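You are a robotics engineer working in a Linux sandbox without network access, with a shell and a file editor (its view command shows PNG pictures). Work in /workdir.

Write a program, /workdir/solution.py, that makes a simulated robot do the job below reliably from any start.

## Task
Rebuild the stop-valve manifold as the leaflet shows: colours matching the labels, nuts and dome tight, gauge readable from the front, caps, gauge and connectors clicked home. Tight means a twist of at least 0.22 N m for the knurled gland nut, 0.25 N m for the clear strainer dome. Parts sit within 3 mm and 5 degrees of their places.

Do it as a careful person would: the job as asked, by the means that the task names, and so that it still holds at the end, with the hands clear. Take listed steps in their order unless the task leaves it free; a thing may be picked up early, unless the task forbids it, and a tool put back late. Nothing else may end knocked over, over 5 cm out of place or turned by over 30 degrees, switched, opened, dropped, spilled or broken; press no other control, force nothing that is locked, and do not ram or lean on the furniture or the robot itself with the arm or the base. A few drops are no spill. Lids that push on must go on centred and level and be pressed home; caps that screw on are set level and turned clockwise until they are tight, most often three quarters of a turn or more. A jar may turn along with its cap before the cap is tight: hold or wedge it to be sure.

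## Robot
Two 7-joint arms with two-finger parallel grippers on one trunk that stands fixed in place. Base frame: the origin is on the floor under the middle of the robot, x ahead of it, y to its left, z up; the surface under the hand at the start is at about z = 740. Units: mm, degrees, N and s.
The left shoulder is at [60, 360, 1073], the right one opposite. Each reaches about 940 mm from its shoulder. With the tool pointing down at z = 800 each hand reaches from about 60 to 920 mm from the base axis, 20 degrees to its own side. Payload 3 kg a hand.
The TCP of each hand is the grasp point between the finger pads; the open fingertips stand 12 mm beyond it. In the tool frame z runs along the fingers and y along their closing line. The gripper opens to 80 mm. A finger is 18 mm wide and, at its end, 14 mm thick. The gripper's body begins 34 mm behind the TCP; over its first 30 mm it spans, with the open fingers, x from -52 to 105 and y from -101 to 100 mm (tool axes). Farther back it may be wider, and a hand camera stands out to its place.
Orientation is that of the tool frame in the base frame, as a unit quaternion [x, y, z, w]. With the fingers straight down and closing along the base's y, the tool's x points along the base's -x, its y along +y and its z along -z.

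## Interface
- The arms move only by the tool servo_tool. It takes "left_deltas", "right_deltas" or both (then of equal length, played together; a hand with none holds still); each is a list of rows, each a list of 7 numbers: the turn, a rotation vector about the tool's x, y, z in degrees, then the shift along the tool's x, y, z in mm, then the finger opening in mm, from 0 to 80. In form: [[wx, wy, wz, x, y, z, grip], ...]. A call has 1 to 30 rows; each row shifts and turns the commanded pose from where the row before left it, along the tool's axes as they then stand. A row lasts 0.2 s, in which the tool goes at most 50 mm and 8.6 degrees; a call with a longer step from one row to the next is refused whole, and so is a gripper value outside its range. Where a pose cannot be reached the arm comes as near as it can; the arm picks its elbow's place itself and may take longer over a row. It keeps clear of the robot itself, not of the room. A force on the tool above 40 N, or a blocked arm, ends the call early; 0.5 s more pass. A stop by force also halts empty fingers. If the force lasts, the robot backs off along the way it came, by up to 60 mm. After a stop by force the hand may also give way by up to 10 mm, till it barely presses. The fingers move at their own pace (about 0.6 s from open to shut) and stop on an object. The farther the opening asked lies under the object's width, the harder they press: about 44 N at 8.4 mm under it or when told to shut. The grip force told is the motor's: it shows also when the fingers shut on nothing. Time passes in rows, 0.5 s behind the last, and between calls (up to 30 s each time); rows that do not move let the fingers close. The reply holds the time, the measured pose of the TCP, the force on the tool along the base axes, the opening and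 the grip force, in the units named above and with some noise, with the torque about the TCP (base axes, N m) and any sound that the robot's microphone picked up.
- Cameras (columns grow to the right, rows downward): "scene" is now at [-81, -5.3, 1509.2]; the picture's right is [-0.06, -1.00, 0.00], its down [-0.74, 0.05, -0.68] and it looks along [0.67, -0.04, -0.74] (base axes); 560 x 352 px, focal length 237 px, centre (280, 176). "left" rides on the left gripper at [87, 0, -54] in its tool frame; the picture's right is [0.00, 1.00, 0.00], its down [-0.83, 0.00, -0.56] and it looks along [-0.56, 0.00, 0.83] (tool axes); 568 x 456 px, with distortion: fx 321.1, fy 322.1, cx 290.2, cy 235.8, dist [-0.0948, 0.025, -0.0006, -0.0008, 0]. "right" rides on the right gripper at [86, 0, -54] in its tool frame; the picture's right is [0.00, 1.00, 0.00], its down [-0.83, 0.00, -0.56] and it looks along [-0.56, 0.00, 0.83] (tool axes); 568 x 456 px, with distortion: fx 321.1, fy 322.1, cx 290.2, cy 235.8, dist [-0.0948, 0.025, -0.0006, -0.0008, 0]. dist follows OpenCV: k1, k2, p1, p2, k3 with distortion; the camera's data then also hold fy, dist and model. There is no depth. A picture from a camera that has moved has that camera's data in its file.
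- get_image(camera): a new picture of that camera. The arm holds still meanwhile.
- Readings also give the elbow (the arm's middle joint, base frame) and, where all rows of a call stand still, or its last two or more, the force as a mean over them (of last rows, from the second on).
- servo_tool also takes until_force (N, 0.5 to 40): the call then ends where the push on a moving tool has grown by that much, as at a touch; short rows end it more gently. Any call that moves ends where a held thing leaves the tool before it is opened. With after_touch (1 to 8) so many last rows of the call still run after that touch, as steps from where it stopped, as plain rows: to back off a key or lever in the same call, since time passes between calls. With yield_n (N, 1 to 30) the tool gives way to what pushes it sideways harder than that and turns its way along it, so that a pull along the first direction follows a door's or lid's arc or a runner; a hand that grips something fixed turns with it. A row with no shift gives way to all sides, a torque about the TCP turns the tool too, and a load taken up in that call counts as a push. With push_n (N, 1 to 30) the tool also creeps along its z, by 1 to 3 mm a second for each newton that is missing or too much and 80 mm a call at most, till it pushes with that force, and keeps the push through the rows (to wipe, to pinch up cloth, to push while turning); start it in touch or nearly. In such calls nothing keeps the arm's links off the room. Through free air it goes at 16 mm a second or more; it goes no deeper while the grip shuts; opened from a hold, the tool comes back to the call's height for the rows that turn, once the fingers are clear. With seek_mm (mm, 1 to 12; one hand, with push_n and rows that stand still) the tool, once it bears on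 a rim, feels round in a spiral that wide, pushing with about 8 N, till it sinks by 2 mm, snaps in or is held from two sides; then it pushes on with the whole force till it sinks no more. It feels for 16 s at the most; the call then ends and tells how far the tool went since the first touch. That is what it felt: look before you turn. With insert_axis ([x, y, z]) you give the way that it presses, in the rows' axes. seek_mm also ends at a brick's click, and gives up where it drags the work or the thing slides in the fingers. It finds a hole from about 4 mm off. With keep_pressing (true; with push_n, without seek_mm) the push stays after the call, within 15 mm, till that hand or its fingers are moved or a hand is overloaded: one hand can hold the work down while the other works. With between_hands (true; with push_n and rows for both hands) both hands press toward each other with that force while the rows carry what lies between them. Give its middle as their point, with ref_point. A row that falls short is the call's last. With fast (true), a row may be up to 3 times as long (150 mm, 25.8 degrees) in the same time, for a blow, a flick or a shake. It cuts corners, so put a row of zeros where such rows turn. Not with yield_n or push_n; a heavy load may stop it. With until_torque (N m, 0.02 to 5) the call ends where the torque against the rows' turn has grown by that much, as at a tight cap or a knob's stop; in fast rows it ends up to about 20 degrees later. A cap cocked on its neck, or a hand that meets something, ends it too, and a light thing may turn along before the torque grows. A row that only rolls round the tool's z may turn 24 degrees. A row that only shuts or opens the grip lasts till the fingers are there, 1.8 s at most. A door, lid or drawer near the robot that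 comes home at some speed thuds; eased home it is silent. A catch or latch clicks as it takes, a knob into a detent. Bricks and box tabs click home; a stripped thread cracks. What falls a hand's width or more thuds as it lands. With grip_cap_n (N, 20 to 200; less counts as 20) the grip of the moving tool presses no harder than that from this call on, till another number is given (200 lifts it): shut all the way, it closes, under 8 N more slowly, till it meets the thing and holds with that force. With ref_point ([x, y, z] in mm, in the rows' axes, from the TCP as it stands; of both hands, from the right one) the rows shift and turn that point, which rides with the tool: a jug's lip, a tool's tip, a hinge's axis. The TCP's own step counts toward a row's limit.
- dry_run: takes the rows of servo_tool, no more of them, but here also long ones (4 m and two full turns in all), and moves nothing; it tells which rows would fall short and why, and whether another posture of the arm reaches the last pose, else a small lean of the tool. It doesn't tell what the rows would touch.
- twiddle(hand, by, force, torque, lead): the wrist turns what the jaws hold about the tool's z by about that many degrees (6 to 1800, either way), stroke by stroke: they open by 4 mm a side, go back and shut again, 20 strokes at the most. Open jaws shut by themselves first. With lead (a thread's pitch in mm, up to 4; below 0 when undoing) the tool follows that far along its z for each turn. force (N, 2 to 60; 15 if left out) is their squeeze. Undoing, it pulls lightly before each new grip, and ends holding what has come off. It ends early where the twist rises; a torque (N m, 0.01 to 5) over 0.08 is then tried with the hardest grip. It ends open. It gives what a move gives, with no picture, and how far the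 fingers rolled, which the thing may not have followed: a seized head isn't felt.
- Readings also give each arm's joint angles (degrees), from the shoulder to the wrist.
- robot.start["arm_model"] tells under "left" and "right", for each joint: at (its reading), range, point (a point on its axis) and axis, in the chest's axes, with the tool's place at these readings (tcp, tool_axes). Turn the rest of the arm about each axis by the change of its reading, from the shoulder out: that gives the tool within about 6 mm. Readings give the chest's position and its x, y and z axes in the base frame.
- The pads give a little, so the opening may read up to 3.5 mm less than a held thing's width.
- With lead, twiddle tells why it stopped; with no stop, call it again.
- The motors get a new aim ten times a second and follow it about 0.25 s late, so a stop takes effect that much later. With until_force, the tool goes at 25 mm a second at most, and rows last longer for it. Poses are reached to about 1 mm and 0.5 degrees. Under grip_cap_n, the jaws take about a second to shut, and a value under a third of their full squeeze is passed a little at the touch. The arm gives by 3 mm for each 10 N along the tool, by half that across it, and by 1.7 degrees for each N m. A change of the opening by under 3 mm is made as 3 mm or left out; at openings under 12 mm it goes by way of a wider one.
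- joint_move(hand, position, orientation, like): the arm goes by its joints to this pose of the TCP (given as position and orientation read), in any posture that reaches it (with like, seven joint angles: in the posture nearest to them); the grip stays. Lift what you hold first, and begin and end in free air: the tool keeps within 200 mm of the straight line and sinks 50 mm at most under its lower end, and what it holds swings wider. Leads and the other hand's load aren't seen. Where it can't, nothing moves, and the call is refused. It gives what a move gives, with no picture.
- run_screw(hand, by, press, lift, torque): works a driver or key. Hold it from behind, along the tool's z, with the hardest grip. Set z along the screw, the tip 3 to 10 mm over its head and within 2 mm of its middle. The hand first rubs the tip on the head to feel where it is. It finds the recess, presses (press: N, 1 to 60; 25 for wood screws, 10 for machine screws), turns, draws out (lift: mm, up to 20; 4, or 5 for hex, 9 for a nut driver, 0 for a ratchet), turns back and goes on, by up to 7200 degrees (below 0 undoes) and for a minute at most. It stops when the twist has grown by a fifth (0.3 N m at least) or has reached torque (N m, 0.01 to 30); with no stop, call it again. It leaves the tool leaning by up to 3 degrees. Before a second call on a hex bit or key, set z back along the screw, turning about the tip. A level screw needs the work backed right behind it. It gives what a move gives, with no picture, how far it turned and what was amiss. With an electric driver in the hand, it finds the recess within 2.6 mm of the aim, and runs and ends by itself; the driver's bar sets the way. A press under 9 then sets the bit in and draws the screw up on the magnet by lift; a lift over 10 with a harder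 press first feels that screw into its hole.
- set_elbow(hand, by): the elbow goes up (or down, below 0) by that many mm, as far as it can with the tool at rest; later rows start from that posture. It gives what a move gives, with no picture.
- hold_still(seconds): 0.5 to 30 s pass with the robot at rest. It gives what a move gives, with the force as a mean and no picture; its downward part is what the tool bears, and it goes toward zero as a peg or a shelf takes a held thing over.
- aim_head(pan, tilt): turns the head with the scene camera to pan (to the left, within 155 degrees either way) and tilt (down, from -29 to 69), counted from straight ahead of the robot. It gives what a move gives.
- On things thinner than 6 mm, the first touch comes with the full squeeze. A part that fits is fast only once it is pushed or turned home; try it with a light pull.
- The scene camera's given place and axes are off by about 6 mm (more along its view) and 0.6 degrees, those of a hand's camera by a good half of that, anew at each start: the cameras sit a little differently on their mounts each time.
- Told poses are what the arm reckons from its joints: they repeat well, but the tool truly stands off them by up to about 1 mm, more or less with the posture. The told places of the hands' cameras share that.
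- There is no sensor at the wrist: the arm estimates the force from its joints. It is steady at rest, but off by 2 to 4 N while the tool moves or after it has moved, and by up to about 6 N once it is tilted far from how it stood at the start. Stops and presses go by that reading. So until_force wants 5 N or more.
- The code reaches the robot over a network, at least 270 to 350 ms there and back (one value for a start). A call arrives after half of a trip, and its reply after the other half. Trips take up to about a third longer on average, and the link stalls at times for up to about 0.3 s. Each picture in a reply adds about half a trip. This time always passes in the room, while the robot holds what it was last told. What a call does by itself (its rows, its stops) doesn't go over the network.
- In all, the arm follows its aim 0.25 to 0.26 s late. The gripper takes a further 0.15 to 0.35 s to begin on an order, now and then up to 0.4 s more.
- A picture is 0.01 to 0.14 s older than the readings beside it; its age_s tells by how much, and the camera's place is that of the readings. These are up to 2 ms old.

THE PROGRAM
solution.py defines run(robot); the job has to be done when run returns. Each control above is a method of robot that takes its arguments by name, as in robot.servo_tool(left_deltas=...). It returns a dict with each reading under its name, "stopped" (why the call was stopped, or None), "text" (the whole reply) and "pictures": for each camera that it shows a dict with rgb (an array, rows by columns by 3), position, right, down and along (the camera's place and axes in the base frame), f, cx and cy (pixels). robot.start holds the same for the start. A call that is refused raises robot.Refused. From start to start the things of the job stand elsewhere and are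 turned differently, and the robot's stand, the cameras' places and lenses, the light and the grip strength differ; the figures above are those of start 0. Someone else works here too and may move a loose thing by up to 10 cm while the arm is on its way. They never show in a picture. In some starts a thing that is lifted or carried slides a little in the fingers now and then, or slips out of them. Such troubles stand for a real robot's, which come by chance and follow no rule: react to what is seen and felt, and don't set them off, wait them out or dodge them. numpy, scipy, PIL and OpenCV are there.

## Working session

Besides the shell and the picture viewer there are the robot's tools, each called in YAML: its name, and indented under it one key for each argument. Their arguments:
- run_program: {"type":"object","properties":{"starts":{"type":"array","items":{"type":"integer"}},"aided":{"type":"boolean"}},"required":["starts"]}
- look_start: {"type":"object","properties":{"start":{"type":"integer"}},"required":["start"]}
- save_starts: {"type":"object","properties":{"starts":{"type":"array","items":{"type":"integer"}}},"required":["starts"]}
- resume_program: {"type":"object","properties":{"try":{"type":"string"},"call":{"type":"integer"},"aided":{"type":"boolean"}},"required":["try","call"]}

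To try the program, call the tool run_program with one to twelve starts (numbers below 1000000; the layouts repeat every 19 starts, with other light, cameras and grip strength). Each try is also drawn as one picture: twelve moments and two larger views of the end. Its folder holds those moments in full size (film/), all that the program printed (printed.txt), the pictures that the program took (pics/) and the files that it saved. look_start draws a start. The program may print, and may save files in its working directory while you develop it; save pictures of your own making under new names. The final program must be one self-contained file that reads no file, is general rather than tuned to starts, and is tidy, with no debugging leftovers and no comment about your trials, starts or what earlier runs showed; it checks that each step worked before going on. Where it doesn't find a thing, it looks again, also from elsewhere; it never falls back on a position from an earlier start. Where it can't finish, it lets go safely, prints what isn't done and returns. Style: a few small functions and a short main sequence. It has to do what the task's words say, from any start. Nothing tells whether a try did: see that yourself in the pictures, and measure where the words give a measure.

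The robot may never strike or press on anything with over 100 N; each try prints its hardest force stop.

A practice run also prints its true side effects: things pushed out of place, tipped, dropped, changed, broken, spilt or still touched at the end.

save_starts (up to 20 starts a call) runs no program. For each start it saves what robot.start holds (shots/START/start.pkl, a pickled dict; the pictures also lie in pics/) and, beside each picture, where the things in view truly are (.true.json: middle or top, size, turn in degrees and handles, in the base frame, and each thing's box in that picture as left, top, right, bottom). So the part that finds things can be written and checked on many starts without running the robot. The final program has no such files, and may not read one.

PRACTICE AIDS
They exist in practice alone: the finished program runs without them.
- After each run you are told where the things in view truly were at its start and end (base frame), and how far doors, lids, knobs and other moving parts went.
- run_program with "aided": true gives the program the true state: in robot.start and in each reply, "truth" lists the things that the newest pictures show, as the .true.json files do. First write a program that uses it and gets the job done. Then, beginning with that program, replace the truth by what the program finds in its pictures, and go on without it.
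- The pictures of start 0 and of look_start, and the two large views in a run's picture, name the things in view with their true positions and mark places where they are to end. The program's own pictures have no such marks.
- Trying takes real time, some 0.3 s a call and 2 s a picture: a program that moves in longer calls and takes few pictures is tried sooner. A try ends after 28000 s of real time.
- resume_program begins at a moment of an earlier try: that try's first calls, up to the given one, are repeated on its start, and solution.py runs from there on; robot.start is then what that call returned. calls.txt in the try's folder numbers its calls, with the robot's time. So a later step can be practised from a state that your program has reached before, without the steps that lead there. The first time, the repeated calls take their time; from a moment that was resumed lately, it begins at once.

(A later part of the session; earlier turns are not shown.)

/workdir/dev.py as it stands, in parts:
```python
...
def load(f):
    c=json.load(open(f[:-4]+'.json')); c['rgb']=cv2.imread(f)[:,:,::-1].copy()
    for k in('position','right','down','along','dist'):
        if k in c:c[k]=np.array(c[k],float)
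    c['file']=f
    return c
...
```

```bash
cd /workdir && ls && cat src/a_head.py src/b_view.py
```

```text
__pycache__
ba.py
build.py
c1.py
c2.py
c3.py
c4.py
c5.py
cols.pkl
crop.py
data.py
dev.py
gal.py
h1.py
k1.py
k2.py
lib.py
means.pkl
mont.py
mounts.pkl
mounts2.pkl
pics
runs
shots
sol.py
solution.py
src
start0
t1.py
t2.py
t3.py
t4.py
t5.py
t6.py
tab.py
"""Rebuilds the stop-valve manifold: finds the parts with the hand cameras and fits them in the leaflet's order."""
import itertools
from dataclasses import dataclass, field, replace
from functools import cached_property

import cv2
import numpy as np
from numpy.linalg import norm
from scipy import ndimage
from scipy.optimize import least_squares
from scipy.spatial.transform import Rotation

TABLE = 740.0
UP = np.array([0.0, 0.0, 1.0])
DOWN = np.diag([-1.0, 1.0, -1.0])
MOUNT_PLACE = np.array([86.8, 0.0, -53.6])
MOUNT_TURN = Rotation.from_euler("xyz", [-34.27, 0, 90], degrees=True).as_matrix()
AREA = (260, 1100, -600, 600)


def unit(v):
    return v / (norm(v, axis=-1, keepdims=True) + 1e-12)


def turn(vector):
    """The matrix of a rotation vector in degrees."""
    return Rotation.from_rotvec(vector, degrees=True).as_matrix()


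def attitude(yaw, tilt=0.0):
    """The tool pointing down, tilted toward its far side (the camera sinks), then turned about the vertical."""
    return turn([0, 0, yaw]) @ turn([0, -tilt, 0]) @ DOWN


def sample(image, pixels):
    """Bilinear samples of an image at an array of pixel positions."""
    flat = pixels.reshape(-1, 2).astype(np.float32)
    flat = np.resize(flat, (-(-len(flat) // 512), 512, 2))
    values = cv2.remap(image, flat, None, cv2.INTER_LINEAR, borderMode=cv2.BORDER_REPLICATE)
    return values.reshape(-1, *image.shape[2:])[:pixels.size // 2].reshape(pixels.shape[:-1] + image.shape[2:])


# ---------------------------------------------------------------- cameras

class View:
    """A hand camera's picture with the tool's pose; the mount (shift, turn) corrects the camera's seat."""

    def __init__(self, picture, tool_pos, tool_rot, gap, mount, white=None):
        self.rgb, self.tool_pos, self.tool_rot, self.gap = picture["rgb"], tool_pos, tool_rot, gap
        self.white, self.likenesses = white, {}
        self.focal = np.array([picture["f"], picture["fy"]])
        self.centre = np.array([picture["cx"], picture["cy"]])
        self.dist = np.asarray(picture["dist"], float)
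        self.seat(mount)

    def seat(self, mount):
        self.pos = self.tool_pos + self.tool_rot @ (MOUNT_PLACE + mount[:3])
        self.rot = self.tool_rot @ MOUNT_TURN @ turn(mount[3:])

    def project(self, points):
        local = (points - self.pos) @ self.rot
        flat = np.clip(local[..., :2] / np.maximum(local[..., 2:], 1.0), -3, 3)
        square = np.sum(flat * flat, -1, keepdims=True)
        k1, k2, p1, p2, _ = self.dist
        gain = 1 + k1 * square + k2 * square ** 2 + 2 * (flat @ [p2, p1])[..., None]
        return (flat * gain + square * [p2, p1]) * self.focal + self.centre

    def bearings(self, pixels):
        """Unit rays through pixels, in the camera's axes."""
        flat = cv2.undistortPoints(((pixels - self.centre) / self.focal)[:, None], np.eye(3), self.dist)[:, 0]
        return unit(np.c_[flat, np.ones(len(flat))])

    @cached_property
    def tones(self):
        """Brightness and two colour differences, against white paper."""
        mix = np.array([[0.25, 0.3, 0.15], [1, -1, 0], [0.4, 0.5, -0.9]]) / self.white
        return cv2.GaussianBlur(self.rgb.astype(np.float32) @ mix.T.astype(np.float32), (0, 0), 0.8)

    @cached_property
    def edge_field(self):
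        """Edge strength, up to 1, along the doubled angle of its normal; the mask is the third channel."""
        across, down = (cv2.Sobel(self.tones, -1, *order, scale=1 / 8) for order in ((1, 0), (0, 1)))
        floor = (0.004 + 0.025 * self.tones[..., 0]) ** 2
        doubled = np.dstack([np.sum(across ** 2 - down ** 2, -1), np.sum(2 * across * down, -1)])
        doubled /= (np.sum(across ** 2 + down ** 2, -1) + floor)[..., None]
        return np.dstack([doubled, np.ones_like(floor)]) * self.mask[..., None]

    def likeness(self, colour):
        """How much each pixel looks like a colour, from 0 to 1."""
        if colour not in self.likenesses:
            level = cv2.GaussianBlur(self.rgb / self.white, (0, 0), 1.0) + 0.04
            logs = np.log(np.dstack([level[..., ::2] / level[..., 1:2], level.mean(-1)]))
            off = (logs - COLOURS[colour][:3]) / COLOURS[colour][3:]
            self.likenesses[colour] = (np.exp(-0.5 * np.sum(off * off, -1)) * self.mask).astype(np.float32)
        return self.likenesses[colour]

    @cached_property
    def mask(self):
        """Where the picture shows the room and not the fingers."""
        mask = np.zeros(self.rgb.shape[:2], np.float32)
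        mask[3:-3, 3:-3] = 1
        sections = [(11, 0, 14), (-6, 0, 15), (-6, 8, 15), (-23, 15, 27), (-24, 13, 28), (-36, 13, 28)]
        for side, pair in itertools.product((1, -1), zip(sections, sections[1:])):
            corners = [(x, side * (self.gap / 2 + y), z) for z, *span in pair for y in span for x in (-10, 10)]
            outline = self.project(self.tool_pos + np.array(corners) @ self.tool_rot.T)
            cv2.fillConvexPoly(mask, cv2.convexHull(outline.astype(np.int32)), 0)
        return cv2.erode(mask, np.ones((5, 5)))


def match_views(views):
    """Feature matches between all pairs of views, as (view indices, view indices, rays, rays)."""
    sift = cv2.SIFT_create(1200, contrastThreshold=0.015, enable_precise_upscale=True)
    found = [sift.detectAndCompute(cv2.cvtColor(v.rgb, cv2.COLOR_RGB2GRAY), v.mask.astype(np.uint8))
             for v in views]
    rays = [v.bearings(np.array([p.pt for p in points])) for v, (points, _) in zip(views, found)]
    matches = []
    for i, j in itertools.combinations(range(len(views)), 2):
        good = [a for a, b in cv2.BFMatcher().knnMatch(found[i][1], found[j][1], k=2) if a.distance < 0.7 * b.distance]
        matches += [(i, j, rays[i][m.queryIdx], rays[j][m.trainIdx]) for m in good[:80] if len(good) > 12]
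    return [np.array(column) for column in zip(*matches)]


def pad_shift(views, mount):
    """The camera's shift on its mount, from the edges of the open finger pads in the mean picture."""
    view = views[0]
    grey = cv2.GaussianBlur(np.sqrt(np.mean([v.rgb for v in views], (0, 3)), dtype=np.float32), (0, 0), 0.7)
    lines = [((9, 49.3, -3.5), (9, 49.3, 8), (0, 1, 0)), ((6, 48.55, -5.5), (-7, 48.55, -5.5), (0, 1, 0)),
             ((-9, 48, -5.44), (-9, 43, -5.44), (0, 0, -1)), ((9, 43, 9.27), (9, 48, 9.27), (0, 0, 1))]
    lines = np.concatenate([lines, np.multiply(lines, [1, -1, 1])]) @ view.tool_rot.T
    ends = view.tool_pos + lines[:, :2]

    def pixels(shift):
        view.seat(np.r_[shift, mount[3:]])
        return view.project(np.linspace(ends[:, 0], ends[:, 1], 8))

    shift = np.zeros(3)
    for reach in (32, 14, 6, 3):
        spots = pixels(shift)
        normal = unit(spots[-1] - spots[0])[:, ::-1] * [1, -1]
        normal *= np.sign(np.sum(normal * (view.project(ends[:, 0] + lines[:, 2]) - spots[0]), 1, keepdims=True))
        steps = np.arange(-reach, reach + 0.1, 0.25)
        profile = sample(grey, spots[:, :, None] + normal[:, None] * steps[:, None]).mean(0)
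        rise = np.gradient(profile, axis=1)
        weight = np.maximum(rise - 0.6 * rise.max(1, keepdims=True), 1e-9)
        goal = spots + normal * (weight @ steps / weight.sum(1))[:, None]
        shift = least_squares(lambda s: np.sum((pixels(s) - goal) * normal, -1).ravel(), shift, loss="soft_l1").x
    return shift


def calibrate(views):
    """The mount of the camera that took the views: its turn from their parallax, its shift from the fingers."""
    first, second, rays, other_rays = match_views(views)

    def misses(mount):
        for view in views:
            view.seat(mount)
        pos, rot = np.array([v.pos for v in views]), np.array([v.rot for v in views])
        a, b = np.einsum("nij,nj->ni", rot[first], rays), np.einsum("nij,nj->ni", rot[second], other_rays)
        base = unit(pos[second] - pos[first])
        spread = np.hypot(norm(np.cross(base, a), axis=1), norm(np.cross(base, b), axis=1))
        return views[0].focal[0] * np.sum(np.cross(a, b) * base, 1) / spread

    mount = np.zeros(6)
    for scale in (2.0, 0.3):
        mount[:3] = pad_shift(views, mount)
        mount[3:] = least_squares(lambda t: misses(np.r_[mount[:3], t]), mount[3:], loss="cauchy", f_scale=scale).x
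    mount[:3] = pad_shift(views, mount)
    for view in views:
        view.seat(mount)
    return mount


def paper_white(views):
    """The colour of the bright, plain things in the views."""
    pixels = np.concatenate([view.rgb[::4, ::4][view.mask[::4, ::4] > 0] for view in views])
    low, high = np.percentile(pixels.min(1), [90, 98])
    return pixels[(pixels.min(1) >= low) & (pixels.min(1) <= high)].mean(0)
```

```bash
cd /workdir && cat src/c_shapes.py src/d_match.py src/e_arm.py data.py build.py
```

```text
# ---------------------------------------------------------------- shapes

# colour: log(red/green), log(blue/green), log brightness against white paper; then their spreads
COLOURS = {
    "red": (1.11, -0.12, -1.0, 0.28, 0.14, 0.6), "blue": (-0.42, 0.62, -0.93, 0.16, 0.14, 0.6),
    "green": (-0.67, -0.55, -1.1, 0.2, 0.14, 0.6), "orange": (0.71, -0.66, -0.9, 0.1, 0.14, 0.5),
    "brass": (0.25, -0.86, -0.8, 0.1, 0.2, 0.6), "black": (0.05, 0.0, -1.45, 0.08, 0.08, 0.3),
    "steel": (0.02, 0.02, -0.8, 0.09, 0.1, 0.5), "white": (0.0, 0.0, -0.1, 0.06, 0.06, 0.35),
    "clear": (-0.25, 0.2, -0.7, 0.12, 0.09, 0.5), "dark": (0.1, -0.1, -2.2, 0.4, 0.4, 0.5),
}


@dataclass(frozen=True)
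class Ring:
    """A short tube (or disc) about a vertical axis through (x, y); a body is a tuple of them."""
    bottom: float
    top: float
    outer: float
    inner: float
    colour: str
    x: float = 0.0
    y: float = 0.0
    lobes: float = 0.0

    def at(self, angles, radius, z):
        if radius == self.outer:
            radius = radius - self.lobes * np.cos(8 * angles)
        return np.stack(np.broadcast_arrays(self.x + radius * np.cos(angles), self.y + radius * np.sin(angles), z), -1)

    def holds(self, points):
        radius = np.hypot(points[..., 0] - self.x, points[..., 1] - self.y)
        return ((radius < self.outer - self.lobes - 0.1) & (radius >= self.inner * 1.01)
                & (points[..., 2] > self.bottom + 0.05) & (points[..., 2] < self.top - 0.05))


def in_sight(body, points, eye):
    """Which points of a body the eye sees past the body itself."""
    path = points[:, None] + unit(eye - points)[:, None] * np.geomspace(0.8, 90, 30)[:, None]
    return ~np.any([ring.holds(path).any(1) for ring in body], 0)


def outline(body, eye):
    """Points and directions of the edges at which the eye sees past a body's rings, in the body's axes."""
    points, tangents = [], []
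    for ring in body:
        spots, ways = [], []
        for radius, z in itertools.product({ring.outer, ring.inner} - {0}, (ring.bottom, ring.top)):
            angles = np.linspace(0, 2 * np.pi, 8 * int(2 + radius / 4), endpoint=False)
            spots.append(ring.at(angles, radius, z))
            ways.append(ring.at(angles + 0.02, radius, z) - ring.at(angles - 0.02, radius, z))
        towards = eye[:2] - (ring.x, ring.y)
        if norm(towards) > 2 * ring.outer:
            for side in (1, -1):
                angle = np.arctan2(towards[1], towards[0]) + side * np.arccos(ring.outer / norm(towards))
                spots.append(ring.at(angle, ring.outer, np.arange(ring.bottom + 1.5, ring.top - 1, 2.5)))
                ways.append(np.tile(UP, (len(spots[-1]), 1)))
        spots, ways = np.concatenate(spots), np.concatenate(ways)
        beyond = spots + 1.2 * unit(spots - eye)
        crease = np.any([other.holds(beyond) for other in body if other.colour == ring.colour], 0)
        points.append(spots[~crease])
        tangents.append(ways[~crease])
    points, tangents = np.concatenate(points), unit(np.concatenate(tangents))
    seen = in_sight(body, points, eye)
    return points[seen], tangents[seen]


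def skin(body, eye):
    """For each colour of a body, points well within the faces that the eye sees."""
    patches = {}
    angles = np.arange(12) * np.pi / 6
    for ring in body:
        middle = (ring.outer + ring.inner) / 2
        points = [ring.at(angles, middle, z) for z in (ring.bottom, ring.top)]
        facing = [np.full(12, abs(unit(eye)[2]) > 0.3)] * 2
        for z in np.arange(ring.bottom + 4, ring.top - 2, 6):
            points.append(ring.at(angles, ring.outer, z))
            facing.append(np.c_[np.cos(angles), np.sin(angles)] @ unit(eye)[:2] > 0.35)
        points = np.concatenate(points)[np.concatenate(facing)]
        patches.setdefault(ring.colour, []).append(points[in_sight(body, points, eye)])
    return {colour: np.concatenate(points) for colour, points in patches.items()}


def cartridge_body(colour):
    return (Ring(0, 18, 10, 0, colour), Ring(18, 33.5, 7, 0, colour), Ring(33.5, 45, 5, 0, "brass"),
            Ring(45, 53.5, 3.5, 0, "brass"))


def cap_body(colour):
    return Ring(0, 9, 9.5, 3.8, colour), Ring(9, 13.6, 9.4, 0, colour)


NUT = Ring(0, 12, 18.8, 14.5, "brass"), Ring(12, 14.8, 18.8, 7.5, "brass")
WHEEL = (Ring(0.3, 11.7, 22.6, 5.6, "black", lobes=0.7),)
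SEAL = (Ring(0.1, 7.9, 25.9, 19.7, "orange"),)
STRAINER = (Ring(0, 56, 13, 9.4, "steel"),)
DOME = Ring(0, 14, 25.7, 19.5, "clear"), Ring(14, 52, 23.7, 19.5, "clear"), Ring(52, 54.5, 23.5, 0, "clear")
GAUGE = (Ring(0, 14, 6, 0, "brass"), Ring(14, 22, 8.5, 0, "brass"), Ring(22, 41.5, 20, 0, "steel"),
         Ring(41.5, 42, 18.2, 0, "white"))
CONNECTOR = Ring(0, 14, 7.5, 2.8, "white"), Ring(14, 27, 11.5, 2.8, "white"), Ring(27, 49, 5.7, 2.8, "white")

# the manifold, from the foot of its first valve; x away from the labels, y toward the strainer
VALVES = (0, -66, -132)
PORTS = (tuple(Ring(46, 65, 14.2, 10.4, "brass", 0, y) for y in VALVES)
         + tuple(Ring(14, 37, 12.5, 8, "brass", -58, y) for y in VALVES)
         + (Ring(46, 65, 19.2, 13.7, "brass", 0, 130), Ring(34, 45.5, 14, 6.5, "brass", 0, 63)))


# ---------------------------------------------------------------- finding things in pictures

@dataclass
class Pose:
    pos: np.ndarray
    rot: np.ndarray = field(default_factory=lambda: np.eye(3))

    def apply(self, points):
        return self.pos + np.asarray(points, float) @ self.rot.T

    def local(self, points):
        return (points - self.pos) @ self.rot

    def moved(self, step):
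        """Shifted by step[:3] and turned about its own origin by the rotation vector step[3:]."""
        return Pose(self.pos + step[:3], turn(step[3:]) @ self.rot)


def edge_pixels(view, body, pose):
    """The body's outline in a view: its points in the body's axes, their pixels and their normals there."""
    points, tangents = outline(body, pose.local(view.pos))
    pixels = view.project(pose.apply(points))
    return points, pixels, unit(view.project(pose.apply(points + 0.1 * tangents)) - pixels)[:, ::-1] * [1, -1]


def agreement(view, body, pose, shifts):
    """How well edges and colours agree with the body at each shift of its pose, and the share that is in view."""
    points, pixels, normals = edge_pixels(view, body, pose)
    middle = pose.apply(points.mean(0))
    slides = (view.project(middle + shifts) - view.project(middle))[:, None]
    field_ = sample(view.edge_field, pixels + slides)
    doubled = np.c_[normals[:, 0] ** 2 - normals[:, 1] ** 2, 2 * normals.prod(1)]
    share = field_[..., 2].mean(1)
    edges = np.sum(field_[..., :2] * doubled, -1).mean(1)
    patches = skin(body, pose.local(view.pos))
    likes = np.concatenate([sample(view.likeness(colour), view.project(pose.apply(spots)) + slides)
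                            for colour, spots in patches.items() if len(spots)], 1)
    return edges, likes.mean(1), share


def rate(views, body, pose, shifts=np.zeros((1, 3))):
    """A score, up to 1, for the body at each shift of its pose."""
    edges, colours, share = np.sum([agreement(view, body, pose, shifts) for view in views], 0)
    share = np.maximum(share, 0.5)
    return np.maximum(edges, 0) / share * np.sqrt(colours / share)


def refine(views, body, pose, freedoms, reaches=(3, 2, 1.5)):
    """Moves the pose within its freedoms (rows of shift and turn) till the outline lies on the pictures' edges."""
    freedoms = np.asarray(freedoms, float)
    for reach in reaches:
        steps = np.arange(-reach - 1, reach + 1.01, 0.25)
        rows, offsets, weights = [], [], []
        for view in views:
            points, pixels, normals = edge_pixels(view, body, pose)
            profile = sample(view.tones, pixels[:, None] + normals[:, None] * steps[:, None])
            rise = norm(profile[:, 4:] - profile[:, :-4], axis=-1)
            peak = np.argmax(rise * np.exp(-0.5 * (steps[2:-2] / reach) ** 2), 1)
            near = np.abs(np.arange(rise.shape[1]) - peak[:, None]) <= 5
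            strength = np.max(rise * near, 1)
            mass = np.maximum(rise * near - 0.7 * strength[:, None], 1e-9)
            offsets.append(mass @ steps[2:-2] / mass.sum(1))
            weights.append(strength ** 2 / (strength ** 2 + 0.03 ** 2) * (sample(view.mask, pixels) > 0.99))
            rows.append(np.transpose([np.sum((view.project(pose.moved(0.1 * way).apply(points)) - pixels) * normals, 1)
                                      for way in freedoms]) * 10)
        rows, offsets, weights = np.concatenate(rows), np.concatenate(offsets), np.concatenate(weights)
        step = np.zeros(len(freedoms))
        for scale in np.geomspace(reach, 0.6, 5):
            weighted = rows.T * weights / (1 + ((offsets - rows @ step) / scale) ** 2)
            step = np.linalg.solve(weighted @ rows + 0.3 * np.eye(len(step)), weighted @ offsets)
        pose = pose.moved(step @ freedoms)
    return pose


# ---------------------------------------------------------------- arms

class Trouble(Exception):
    """A step did not work and has to be tried again."""


class Dropped(Trouble):
    """The held part left the fingers."""


class Arm:
    """One arm; its attitude is a yaw, which is not wrapped so that the wrist turns within its range, and a tilt."""

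    def __init__(self, robot, hand):
        self.robot, self.hand = robot, hand
        self.side = 1 if hand == "left" else -1
        self.opening, self.yaw, self.mount, self.white = 80.0, 0.0, np.zeros(6), None
        self.read(robot.start)

    def read(self, reply):
        self.reply = reply
        self.pos = np.array(reply[f"{self.hand}_position"], float)
        self.rot = Rotation.from_quat(reply[f"{self.hand}_orientation"]).as_matrix()
        self.gap = reply[f"{self.hand}_finger_gap"]
        yaw = np.degrees(np.arctan2(-self.rot[0, 1], self.rot[1, 1]))
        self.yaw += (yaw - self.yaw + 180) % 360 - 180
        self.tilt = np.degrees(np.arctan2(-self.rot[2, 0], -self.rot[2, 2]))
        if "left the tool" in (reply["stopped"] or ""):
            raise Dropped("the part slipped out of the fingers")

    def servo(self, rows, **options):
        rows = [[*map(float, row), float(self.opening)] for row in rows]
        self.read(self.robot.servo_tool(**{f"{self.hand}_deltas": rows}, **options))
        return self.reply["stopped"]

    def rows_along(self, stations):
        """The rows that lead from the present pose through stations of (position, yaw, tilt)."""
        rows, pos, rot = [], self.pos, self.rot
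        for *goal, yaw, tilt in stations:
            goal_rot = attitude(yaw, tilt)
            rows.append([*Rotation.from_matrix(rot.T @ goal_rot).as_rotvec(degrees=True), *rot.T @ (goal - pos)])
            pos, rot = np.array(goal), goal_rot
        return rows

    def move(self, pos, yaw=None, tilt=None, stride=45.0, **options):
        """Goes straight to a pose; returns why it stopped early, if it did."""
        goal = np.r_[pos, self.yaw if yaw is None else yaw, self.tilt if tilt is None else tilt]
        for _ in range(8):
            here = np.r_[self.pos, self.yaw, self.tilt]
            count = int(max(norm((goal - here)[:3]) / stride, norm((goal - here)[3:]) / 7.5)) + 1
            stations = np.linspace(here, goal, count + 1)[1:][:20]
            stopped = self.servo(self.rows_along(stations) + [[0] * 6] * (2 if count <= 20 else 0), **options)
            if stopped or (norm(self.pos - goal[:3]) < 2 and norm([self.yaw, self.tilt] - goal[3:]) < 1):
                return stopped
        return "out of reach"

    def grip(self, opening, **options):
        self.opening = float(np.clip(opening, 0, 80))
        self.servo([[0] * 6], **options)

    def look(self):
        picture = self.robot.get_image(camera=self.hand)["pictures"][self.hand]
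        return View(picture, self.pos, self.rot, self.gap, self.mount, self.white)

import glob,pickle,json,re,numpy as np,cv2
def folder(s): return [d for d in glob.glob('/workdir/runs/01[012]_start*') if d.endswith('start%d'%s)][0]
def survey(s):
    d=folder(s); S=pickle.load(open(d+'/survey.pkl','rb'))
    fs=[f for f in sorted(glob.glob(d+'/pics/*.png')) if not f.split('/')[-1].startswith('000') and 'scene' not in f]
    assert len(fs)==len(S['log'])
    T={}
    for f,l in zip(fs,S['log']):
        l['pic']['rgb']=cv2.imread(f)[:,:,::-1].copy(); l['file']=f
        for t in l['truth']: T[(t['name'],tuple(t['centre']))]=t
    for t in S['scene_truth']: T[(t['name'],tuple(t['centre']))]=t
    return S['log'],list(T.values()),S['model']
def views(s,n=12):
    from sol import View,paper_white
    log,T,m=survey(s); M=pickle.load(open('/workdir/mounts2.pkl','rb'))
    V={h:[View(l['pic'],l['pos'],l['rot'],l['gap'],M[s,h]) for l in log if l['hand']==h][:n] for h in('left','right')}
    for h in V:
        w=paper_white(V[h][:12])
        for v in V[h]: v.white=w
    return V,T
def draw(v,body,pose,size=200,half=None,tag=''):
    import sol
    pts,px,n=sol.edge_pixels(v,body,pose); c=(px.min(0)+px.max(0))/2; r=half or int(np.ptp(px,axis=0).max()/2*1.25+4)
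    k=size/(2*r); A=np.array([[-k,0,size/2+k*c[0]],[0,-k,size/2+k*c[1]]])
    im=cv2.warpAffine((255*(v.rgb[:,:,::-1]/255)**.75).astype(np.uint8),A,(size,size),flags=cv2.INTER_CUBIC)
    ok=sol.sample(v.mask,px)>.99
    for p,o in zip(px@A[:,:2].T+A[:,2],ok): cv2.circle(im,(int(p[0]*8),int(p[1]*8)),6,(0,255,0) if o else (255,0,255),-1,cv2.LINE_AA,3)
    cv2.putText(im,tag,(2,11),0,.38,(0,255,255))
    return im
def sheet(ims,cols,name='/workdir/pics/m1.png'):
    ims=list(ims)
    while len(ims)%cols: ims.append(ims[0]*0)
    cv2.imwrite(name,np.vstack([np.hstack(ims[i:i+cols]) for i in range(0,len(ims),cols)]))
def body_of(n):
    import sol
    c=n.split()[0]
    return sol.cartridge_body(c) if 'cartridge' in n else sol.cap_body(c) if 'cap' in n else sol.NUT if 'nut' in n else sol.WHEEL if 'wheel' in n else sol.SEAL if 'ring' in n else sol.CONNECTOR if 'conn' in n else sol.STRAINER if 'gauze' in n else sol.DOME if 'dome' in n else sol.GAUGE
import glob,sys
src=''.join(open(f).read() for f in sorted(glob.glob('/workdir/src/*.py')))
open('/workdir/sol.py','w').write(src.rstrip('\n')+'\n')
```

```bash
cd /workdir && cat solution.py && python3 - <<'E'
import pickle,glob
L=pickle.load(open('runs/013_start11/log.pkl','rb'))
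fs=sorted(glob.glob('runs/013_start11/pics/*.png'))
fs=[f for f in fs if not f.split('/')[-1].startswith('000')]
print(len(L),len(fs))
for i,(l,f) in enumerate(zip(L,fs)): print(i,f.split('/')[-1],l['tag'],l['hand'],l['pos'].round(),l['gap'])
E
```

```text
import sys,pickle; sys.path.insert(0,'/workdir')
from sol import *
def run(robot):
    L=Arm(robot,'left'); R=Arm(robot,'right'); log=[]
    def snap(A,tag):
        rep=robot.get_image(camera=A.hand)
        pic={k:v for k,v in rep['pictures'][A.hand].items() if k!='rgb'}
        log.append(dict(tag=tag,hand=A.hand,pos=A.pos,rot=A.rot,gap=A.gap,other=(R.pos,R.rot),truth=rep.get('truth'),pic=pic)); return rep['truth']
    def go(A,*a,**k):
        s=A.move(*a,**k)
        if s: print(A.hand,a,s,A.pos,A.yaw,A.tilt)
    def view(A,target,dist,yaw,slope,tag):
        Rm=attitude(yaw,slope-34.27); al=Rm@MOUNT_TURN[:,2]
        go(A,np.array(target)-al*dist-Rm@MOUNT_PLACE,yaw,slope-34.27); return snap(A,tag)
    go(L,[400,400,1080],0,0)
    for k,(name,xy,z,w) in enumerate((('wheel',(448,-165),754,44),('cap',(513,-122),754,19),('gauze',(440,48),790,26),('nut',(543,142),756,38),('cartridge',(443,121),790,10),('connector',(735,-143),790,12),('gauge',(734.5,-258),786,40))):
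      try:
        R.opening=w+20; go(R,[*xy,900],0,0)
        for d,yaw,slope in((170,0,20),(130,0,45)):
            T=view(R,[*xy,z-10],d,yaw,slope,name)
        c=[t for t in T if name in t['name']]
        if c: xy=min(c,key=lambda t:norm(np.subtract(t['centre'][:2],xy)))['centre'][:2]
        go(R,[*xy,z+50],0,0); snap(R,name); go(R,[*xy,z],0,0,stride=12); snap(R,name); R.grip(0); snap(R,name)
        go(R,[*xy,950],0,0); go(R,[480,-60,950],-90,-80); snap(R,name)
        c=R.pos+R.rot@[0,0,(z-740)/2]
        view(L,c,130,0,10,name); view(L,c,140,-90,65,name)
        go(L,[400,400,1080],0,0)
        go(R,[400+40*(k%2),-330+k*55,880],-90,-60 if k%2 else -75); R.grip(w+20)
      except Dropped as e: print(name,e,R.pos)
      go(R,[450,-200,1000],0,0)
    R.grip(80)
    for y in (-350,-210,-70,70): go(R,[410,y,1030],0,0); snap(R,'after')
    for y in (70,-70,-210,-350): go(R,[400,y,900],0,0); snap(R,'after')
    pickle.dump(log,open('log.pkl','wb'))
61 61
0 005_right.png wheel right [ 461. -165.  830.] 63.9
1 007_right.png wheel right [ 452. -164.  800.] 63.9
2 009_right.png wheel right [ 448. -165.  804.] 63.9
3 012_right.png wheel right [ 448. -165.  754.] 63.9
4 014_right.png wheel right [ 448. -165.  754.] 42.8
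5 019_right.png wheel right [481. -60. 950.] 42.5
6 023_left.png wheel left [516. -54. 992.] 80.1
7 025_left.png wheel left [513. -43. 998.] 80.1
8 037_right.png cap right [ 526. -122.  830.] 38.4
9 040_right.png cap right [ 517. -121.  800.] 38.4
10 042_right.png cap right [ 513. -123.  803.] 38.4
11 045_right.png cap right [ 513. -122.  754.] 38.4
12 047_right.png cap right [ 513. -122.  755.] 18.0
13 051_right.png cap right [480. -61. 950.] 17.3
14 054_left.png cap left [515. -55. 993.] 80.1
15 057_left.png cap left [512. -45. 998.] 80.1
16 069_right.png gauze right [453.  48. 867.] 46.6
17 071_right.png gauze right [444.  48. 836.] 46.6
18 074_right.png gauze right [440.  48. 840.] 46.6
19 076_right.png gauze right [440.  48. 790.] 46.6
20 079_right.png gauze right [440.  48. 790.] 25.2
21 086_right.png nut right [555. 142. 832.] 58.3
22 088_right.png nut right [547. 142. 803.] 58.3
23 091_right.png nut right [543. 142. 806.] 58.3
24 093_right.png nut right [543. 142. 756.] 58.3
25 096_right.png nut right [543. 142. 756.] 37.2
26 100_right.png nut right [479. -60. 950.] 37.2
27 102_left.png nut left [514. -52. 991.] 80.1
28 104_left.png nut left [511. -42. 996.] 80.1
29 115_right.png cartridge right [456. 121. 866.] 30.3
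30 117_right.png cartridge right [447. 122. 836.] 30.3
31 120_right.png cartridge right [443. 121. 840.] 30.3
32 122_right.png cartridge right [443. 121. 789.] 30.3
33 124_right.png cartridge right [443. 121. 789.] 8.8
34 128_right.png cartridge right [479. -60. 951.] 8.8
35 131_left.png cartridge left [513. -35. 990.] 80.1
36 133_left.png cartridge left [511. -28. 998.] 80.1
37 144_right.png connector right [ 748. -143.  867.] 32.8
38 146_right.png connector right [ 738. -144.  836.] 32.8
39 148_right.png connector right [ 735. -143.  840.] 32.8
40 151_right.png connector right [ 734. -143.  790.] 32.8
41 153_right.png connector right [ 734. -143.  790.] 10.7
42 156_right.png connector right [480. -60. 950.] 10.7
43 160_left.png connector left [515. -36. 989.] 80.1
44 162_left.png connector left [513. -25. 994.] 80.1
45 172_right.png gauge right [ 747. -258.  863.] 59.7
46 175_right.png gauge right [ 738. -258.  831.] 59.7
47 177_right.png gauge right [ 734. -258.  836.] 59.7
48 179_right.png gauge right [ 735. -258.  786.] 59.7
49 181_right.png gauge right [ 734. -258.  786.] 38.9
50 185_right.png gauge right [482. -59. 950.] 38.9
51 187_left.png gauge left [515. -37. 990.] 80.1
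52 189_left.png gauge left [514. -27. 996.] 80.1
53 199_right.png after right [ 410. -350. 1030.] 80.1
54 201_right.png after right [ 410. -210. 1030.] 80.1
55 203_right.png after right [ 410.  -70. 1030.] 80.1
56 206_right.png after right [ 410.   70. 1030.] 80.1
57 208_right.png after right [400.  69. 900.] 80.1
58 210_right.png after right [400. -70. 900.] 80.1
59 212_right.png after right [ 400. -210.  900.] 80.1
60 214_right.png after right [ 400. -350.  900.] 80.1
```

View /workdir/start0/pics/000_scene.png

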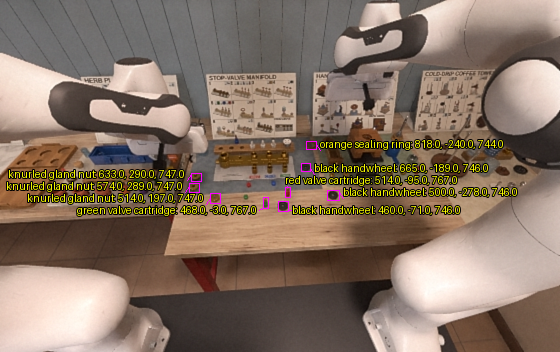

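```bash
cd /workdir && cat mont.py; P=runs/013_start11/pics; python3 mont.py pics/m1.png 4 0.7 1 $P/007_right.png $P/012_right.png $P/014_right.png $P/023_left.png $P/040_right.png $P/047_right.png $P/054_left.png $P/071_right.png $P/079_right.png $P/088_right.png $P/096_right.png $P/102_left.png
```

```text
import sys,cv2,numpy as np
# mont.py out cols scale rot files...
out,cols,sc,rot=sys.argv[1],int(sys.argv[2]),float(sys.argv[3]),int(sys.argv[4])
ims=[]
for f in sys.argv[5:]:
    im=cv2.imread(f)
    if rot: im=im[::-1,::-1]
    im=cv2.resize(im,None,fx=sc,fy=sc,interpolation=cv2.INTER_CUBIC if sc>1 else cv2.INTER_AREA)
    cv2.putText(im,f.split('/')[-1][:-4],(4,14),0,0.45,(0,255,255),1)
    ims.append(im)
H=max(i.shape[0] for i in ims);W=max(i.shape[1] for i in ims)
rows=-(-len(ims)//cols)
M=np.zeros((rows*H,cols*W,3),np.uint8)
for k,i in enumerate(ims): M[k//cols*H:k//cols*H+i.shape[0],k%cols*W:k%cols*W+i.shape[1]]=i
cv2.imwrite(out,M)
```

View /workdir/pics/m1.png

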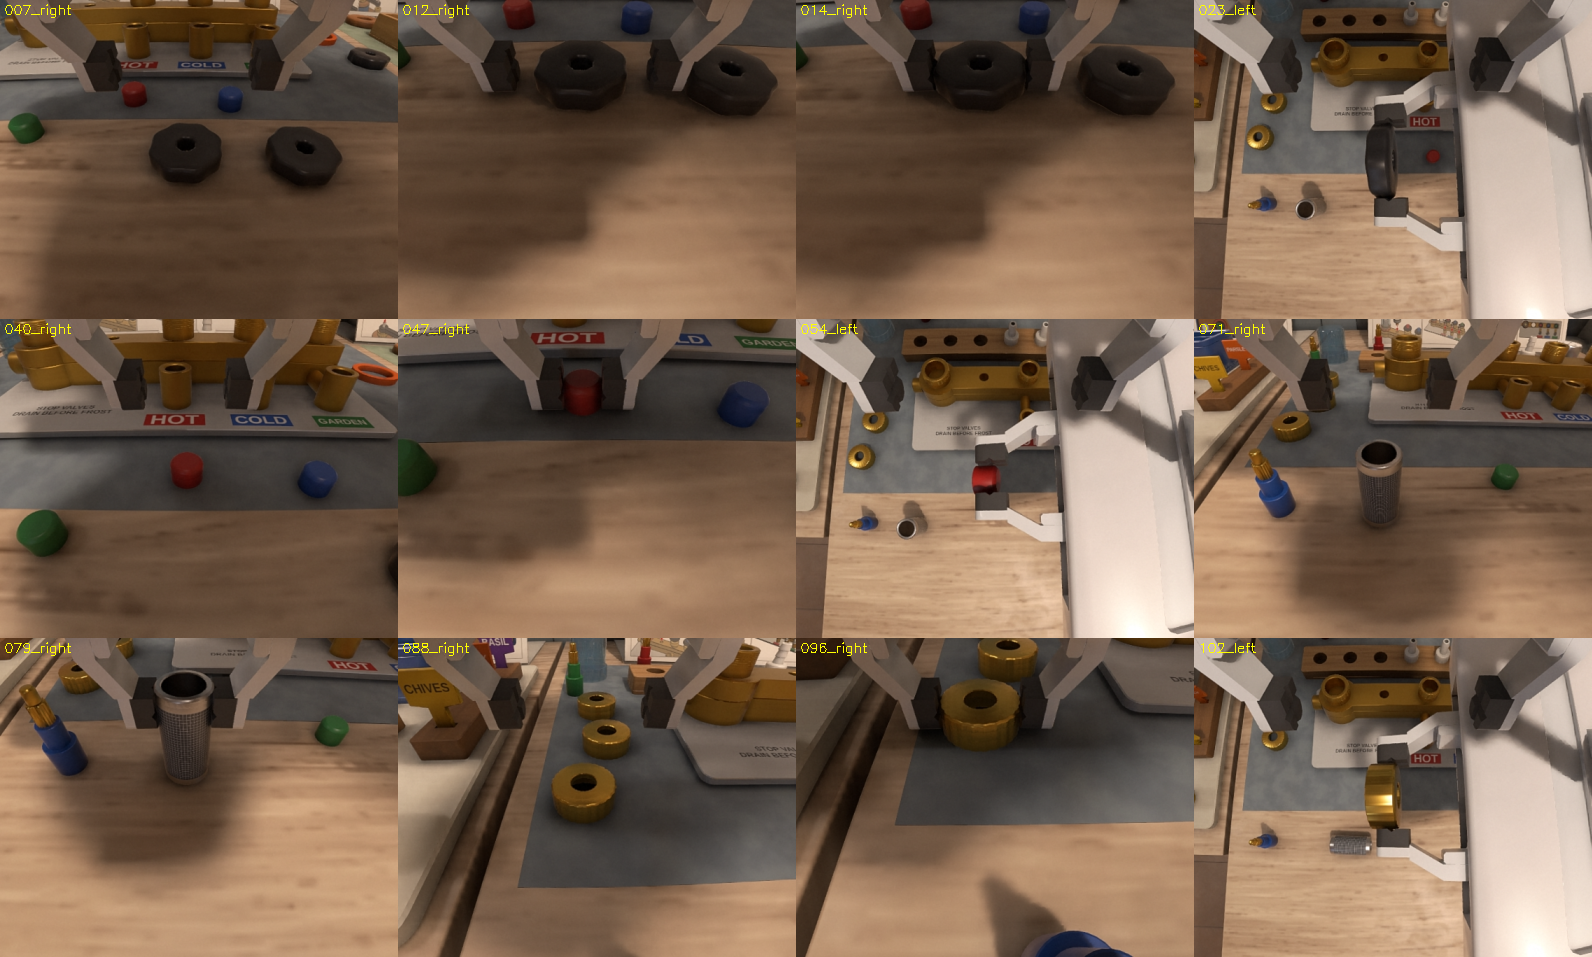

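```bash
cd /workdir && P=runs/013_start11/pics; python3 mont.py pics/m1.png 4 0.7 1 $P/117_right.png $P/124_right.png $P/131_left.png $P/146_right.png $P/153_right.png $P/160_left.png $P/175_right.png $P/181_right.png $P/187_left.png $P/208_right.png $P/210_right.png $P/212_right.png
```

```text
(no output)
```

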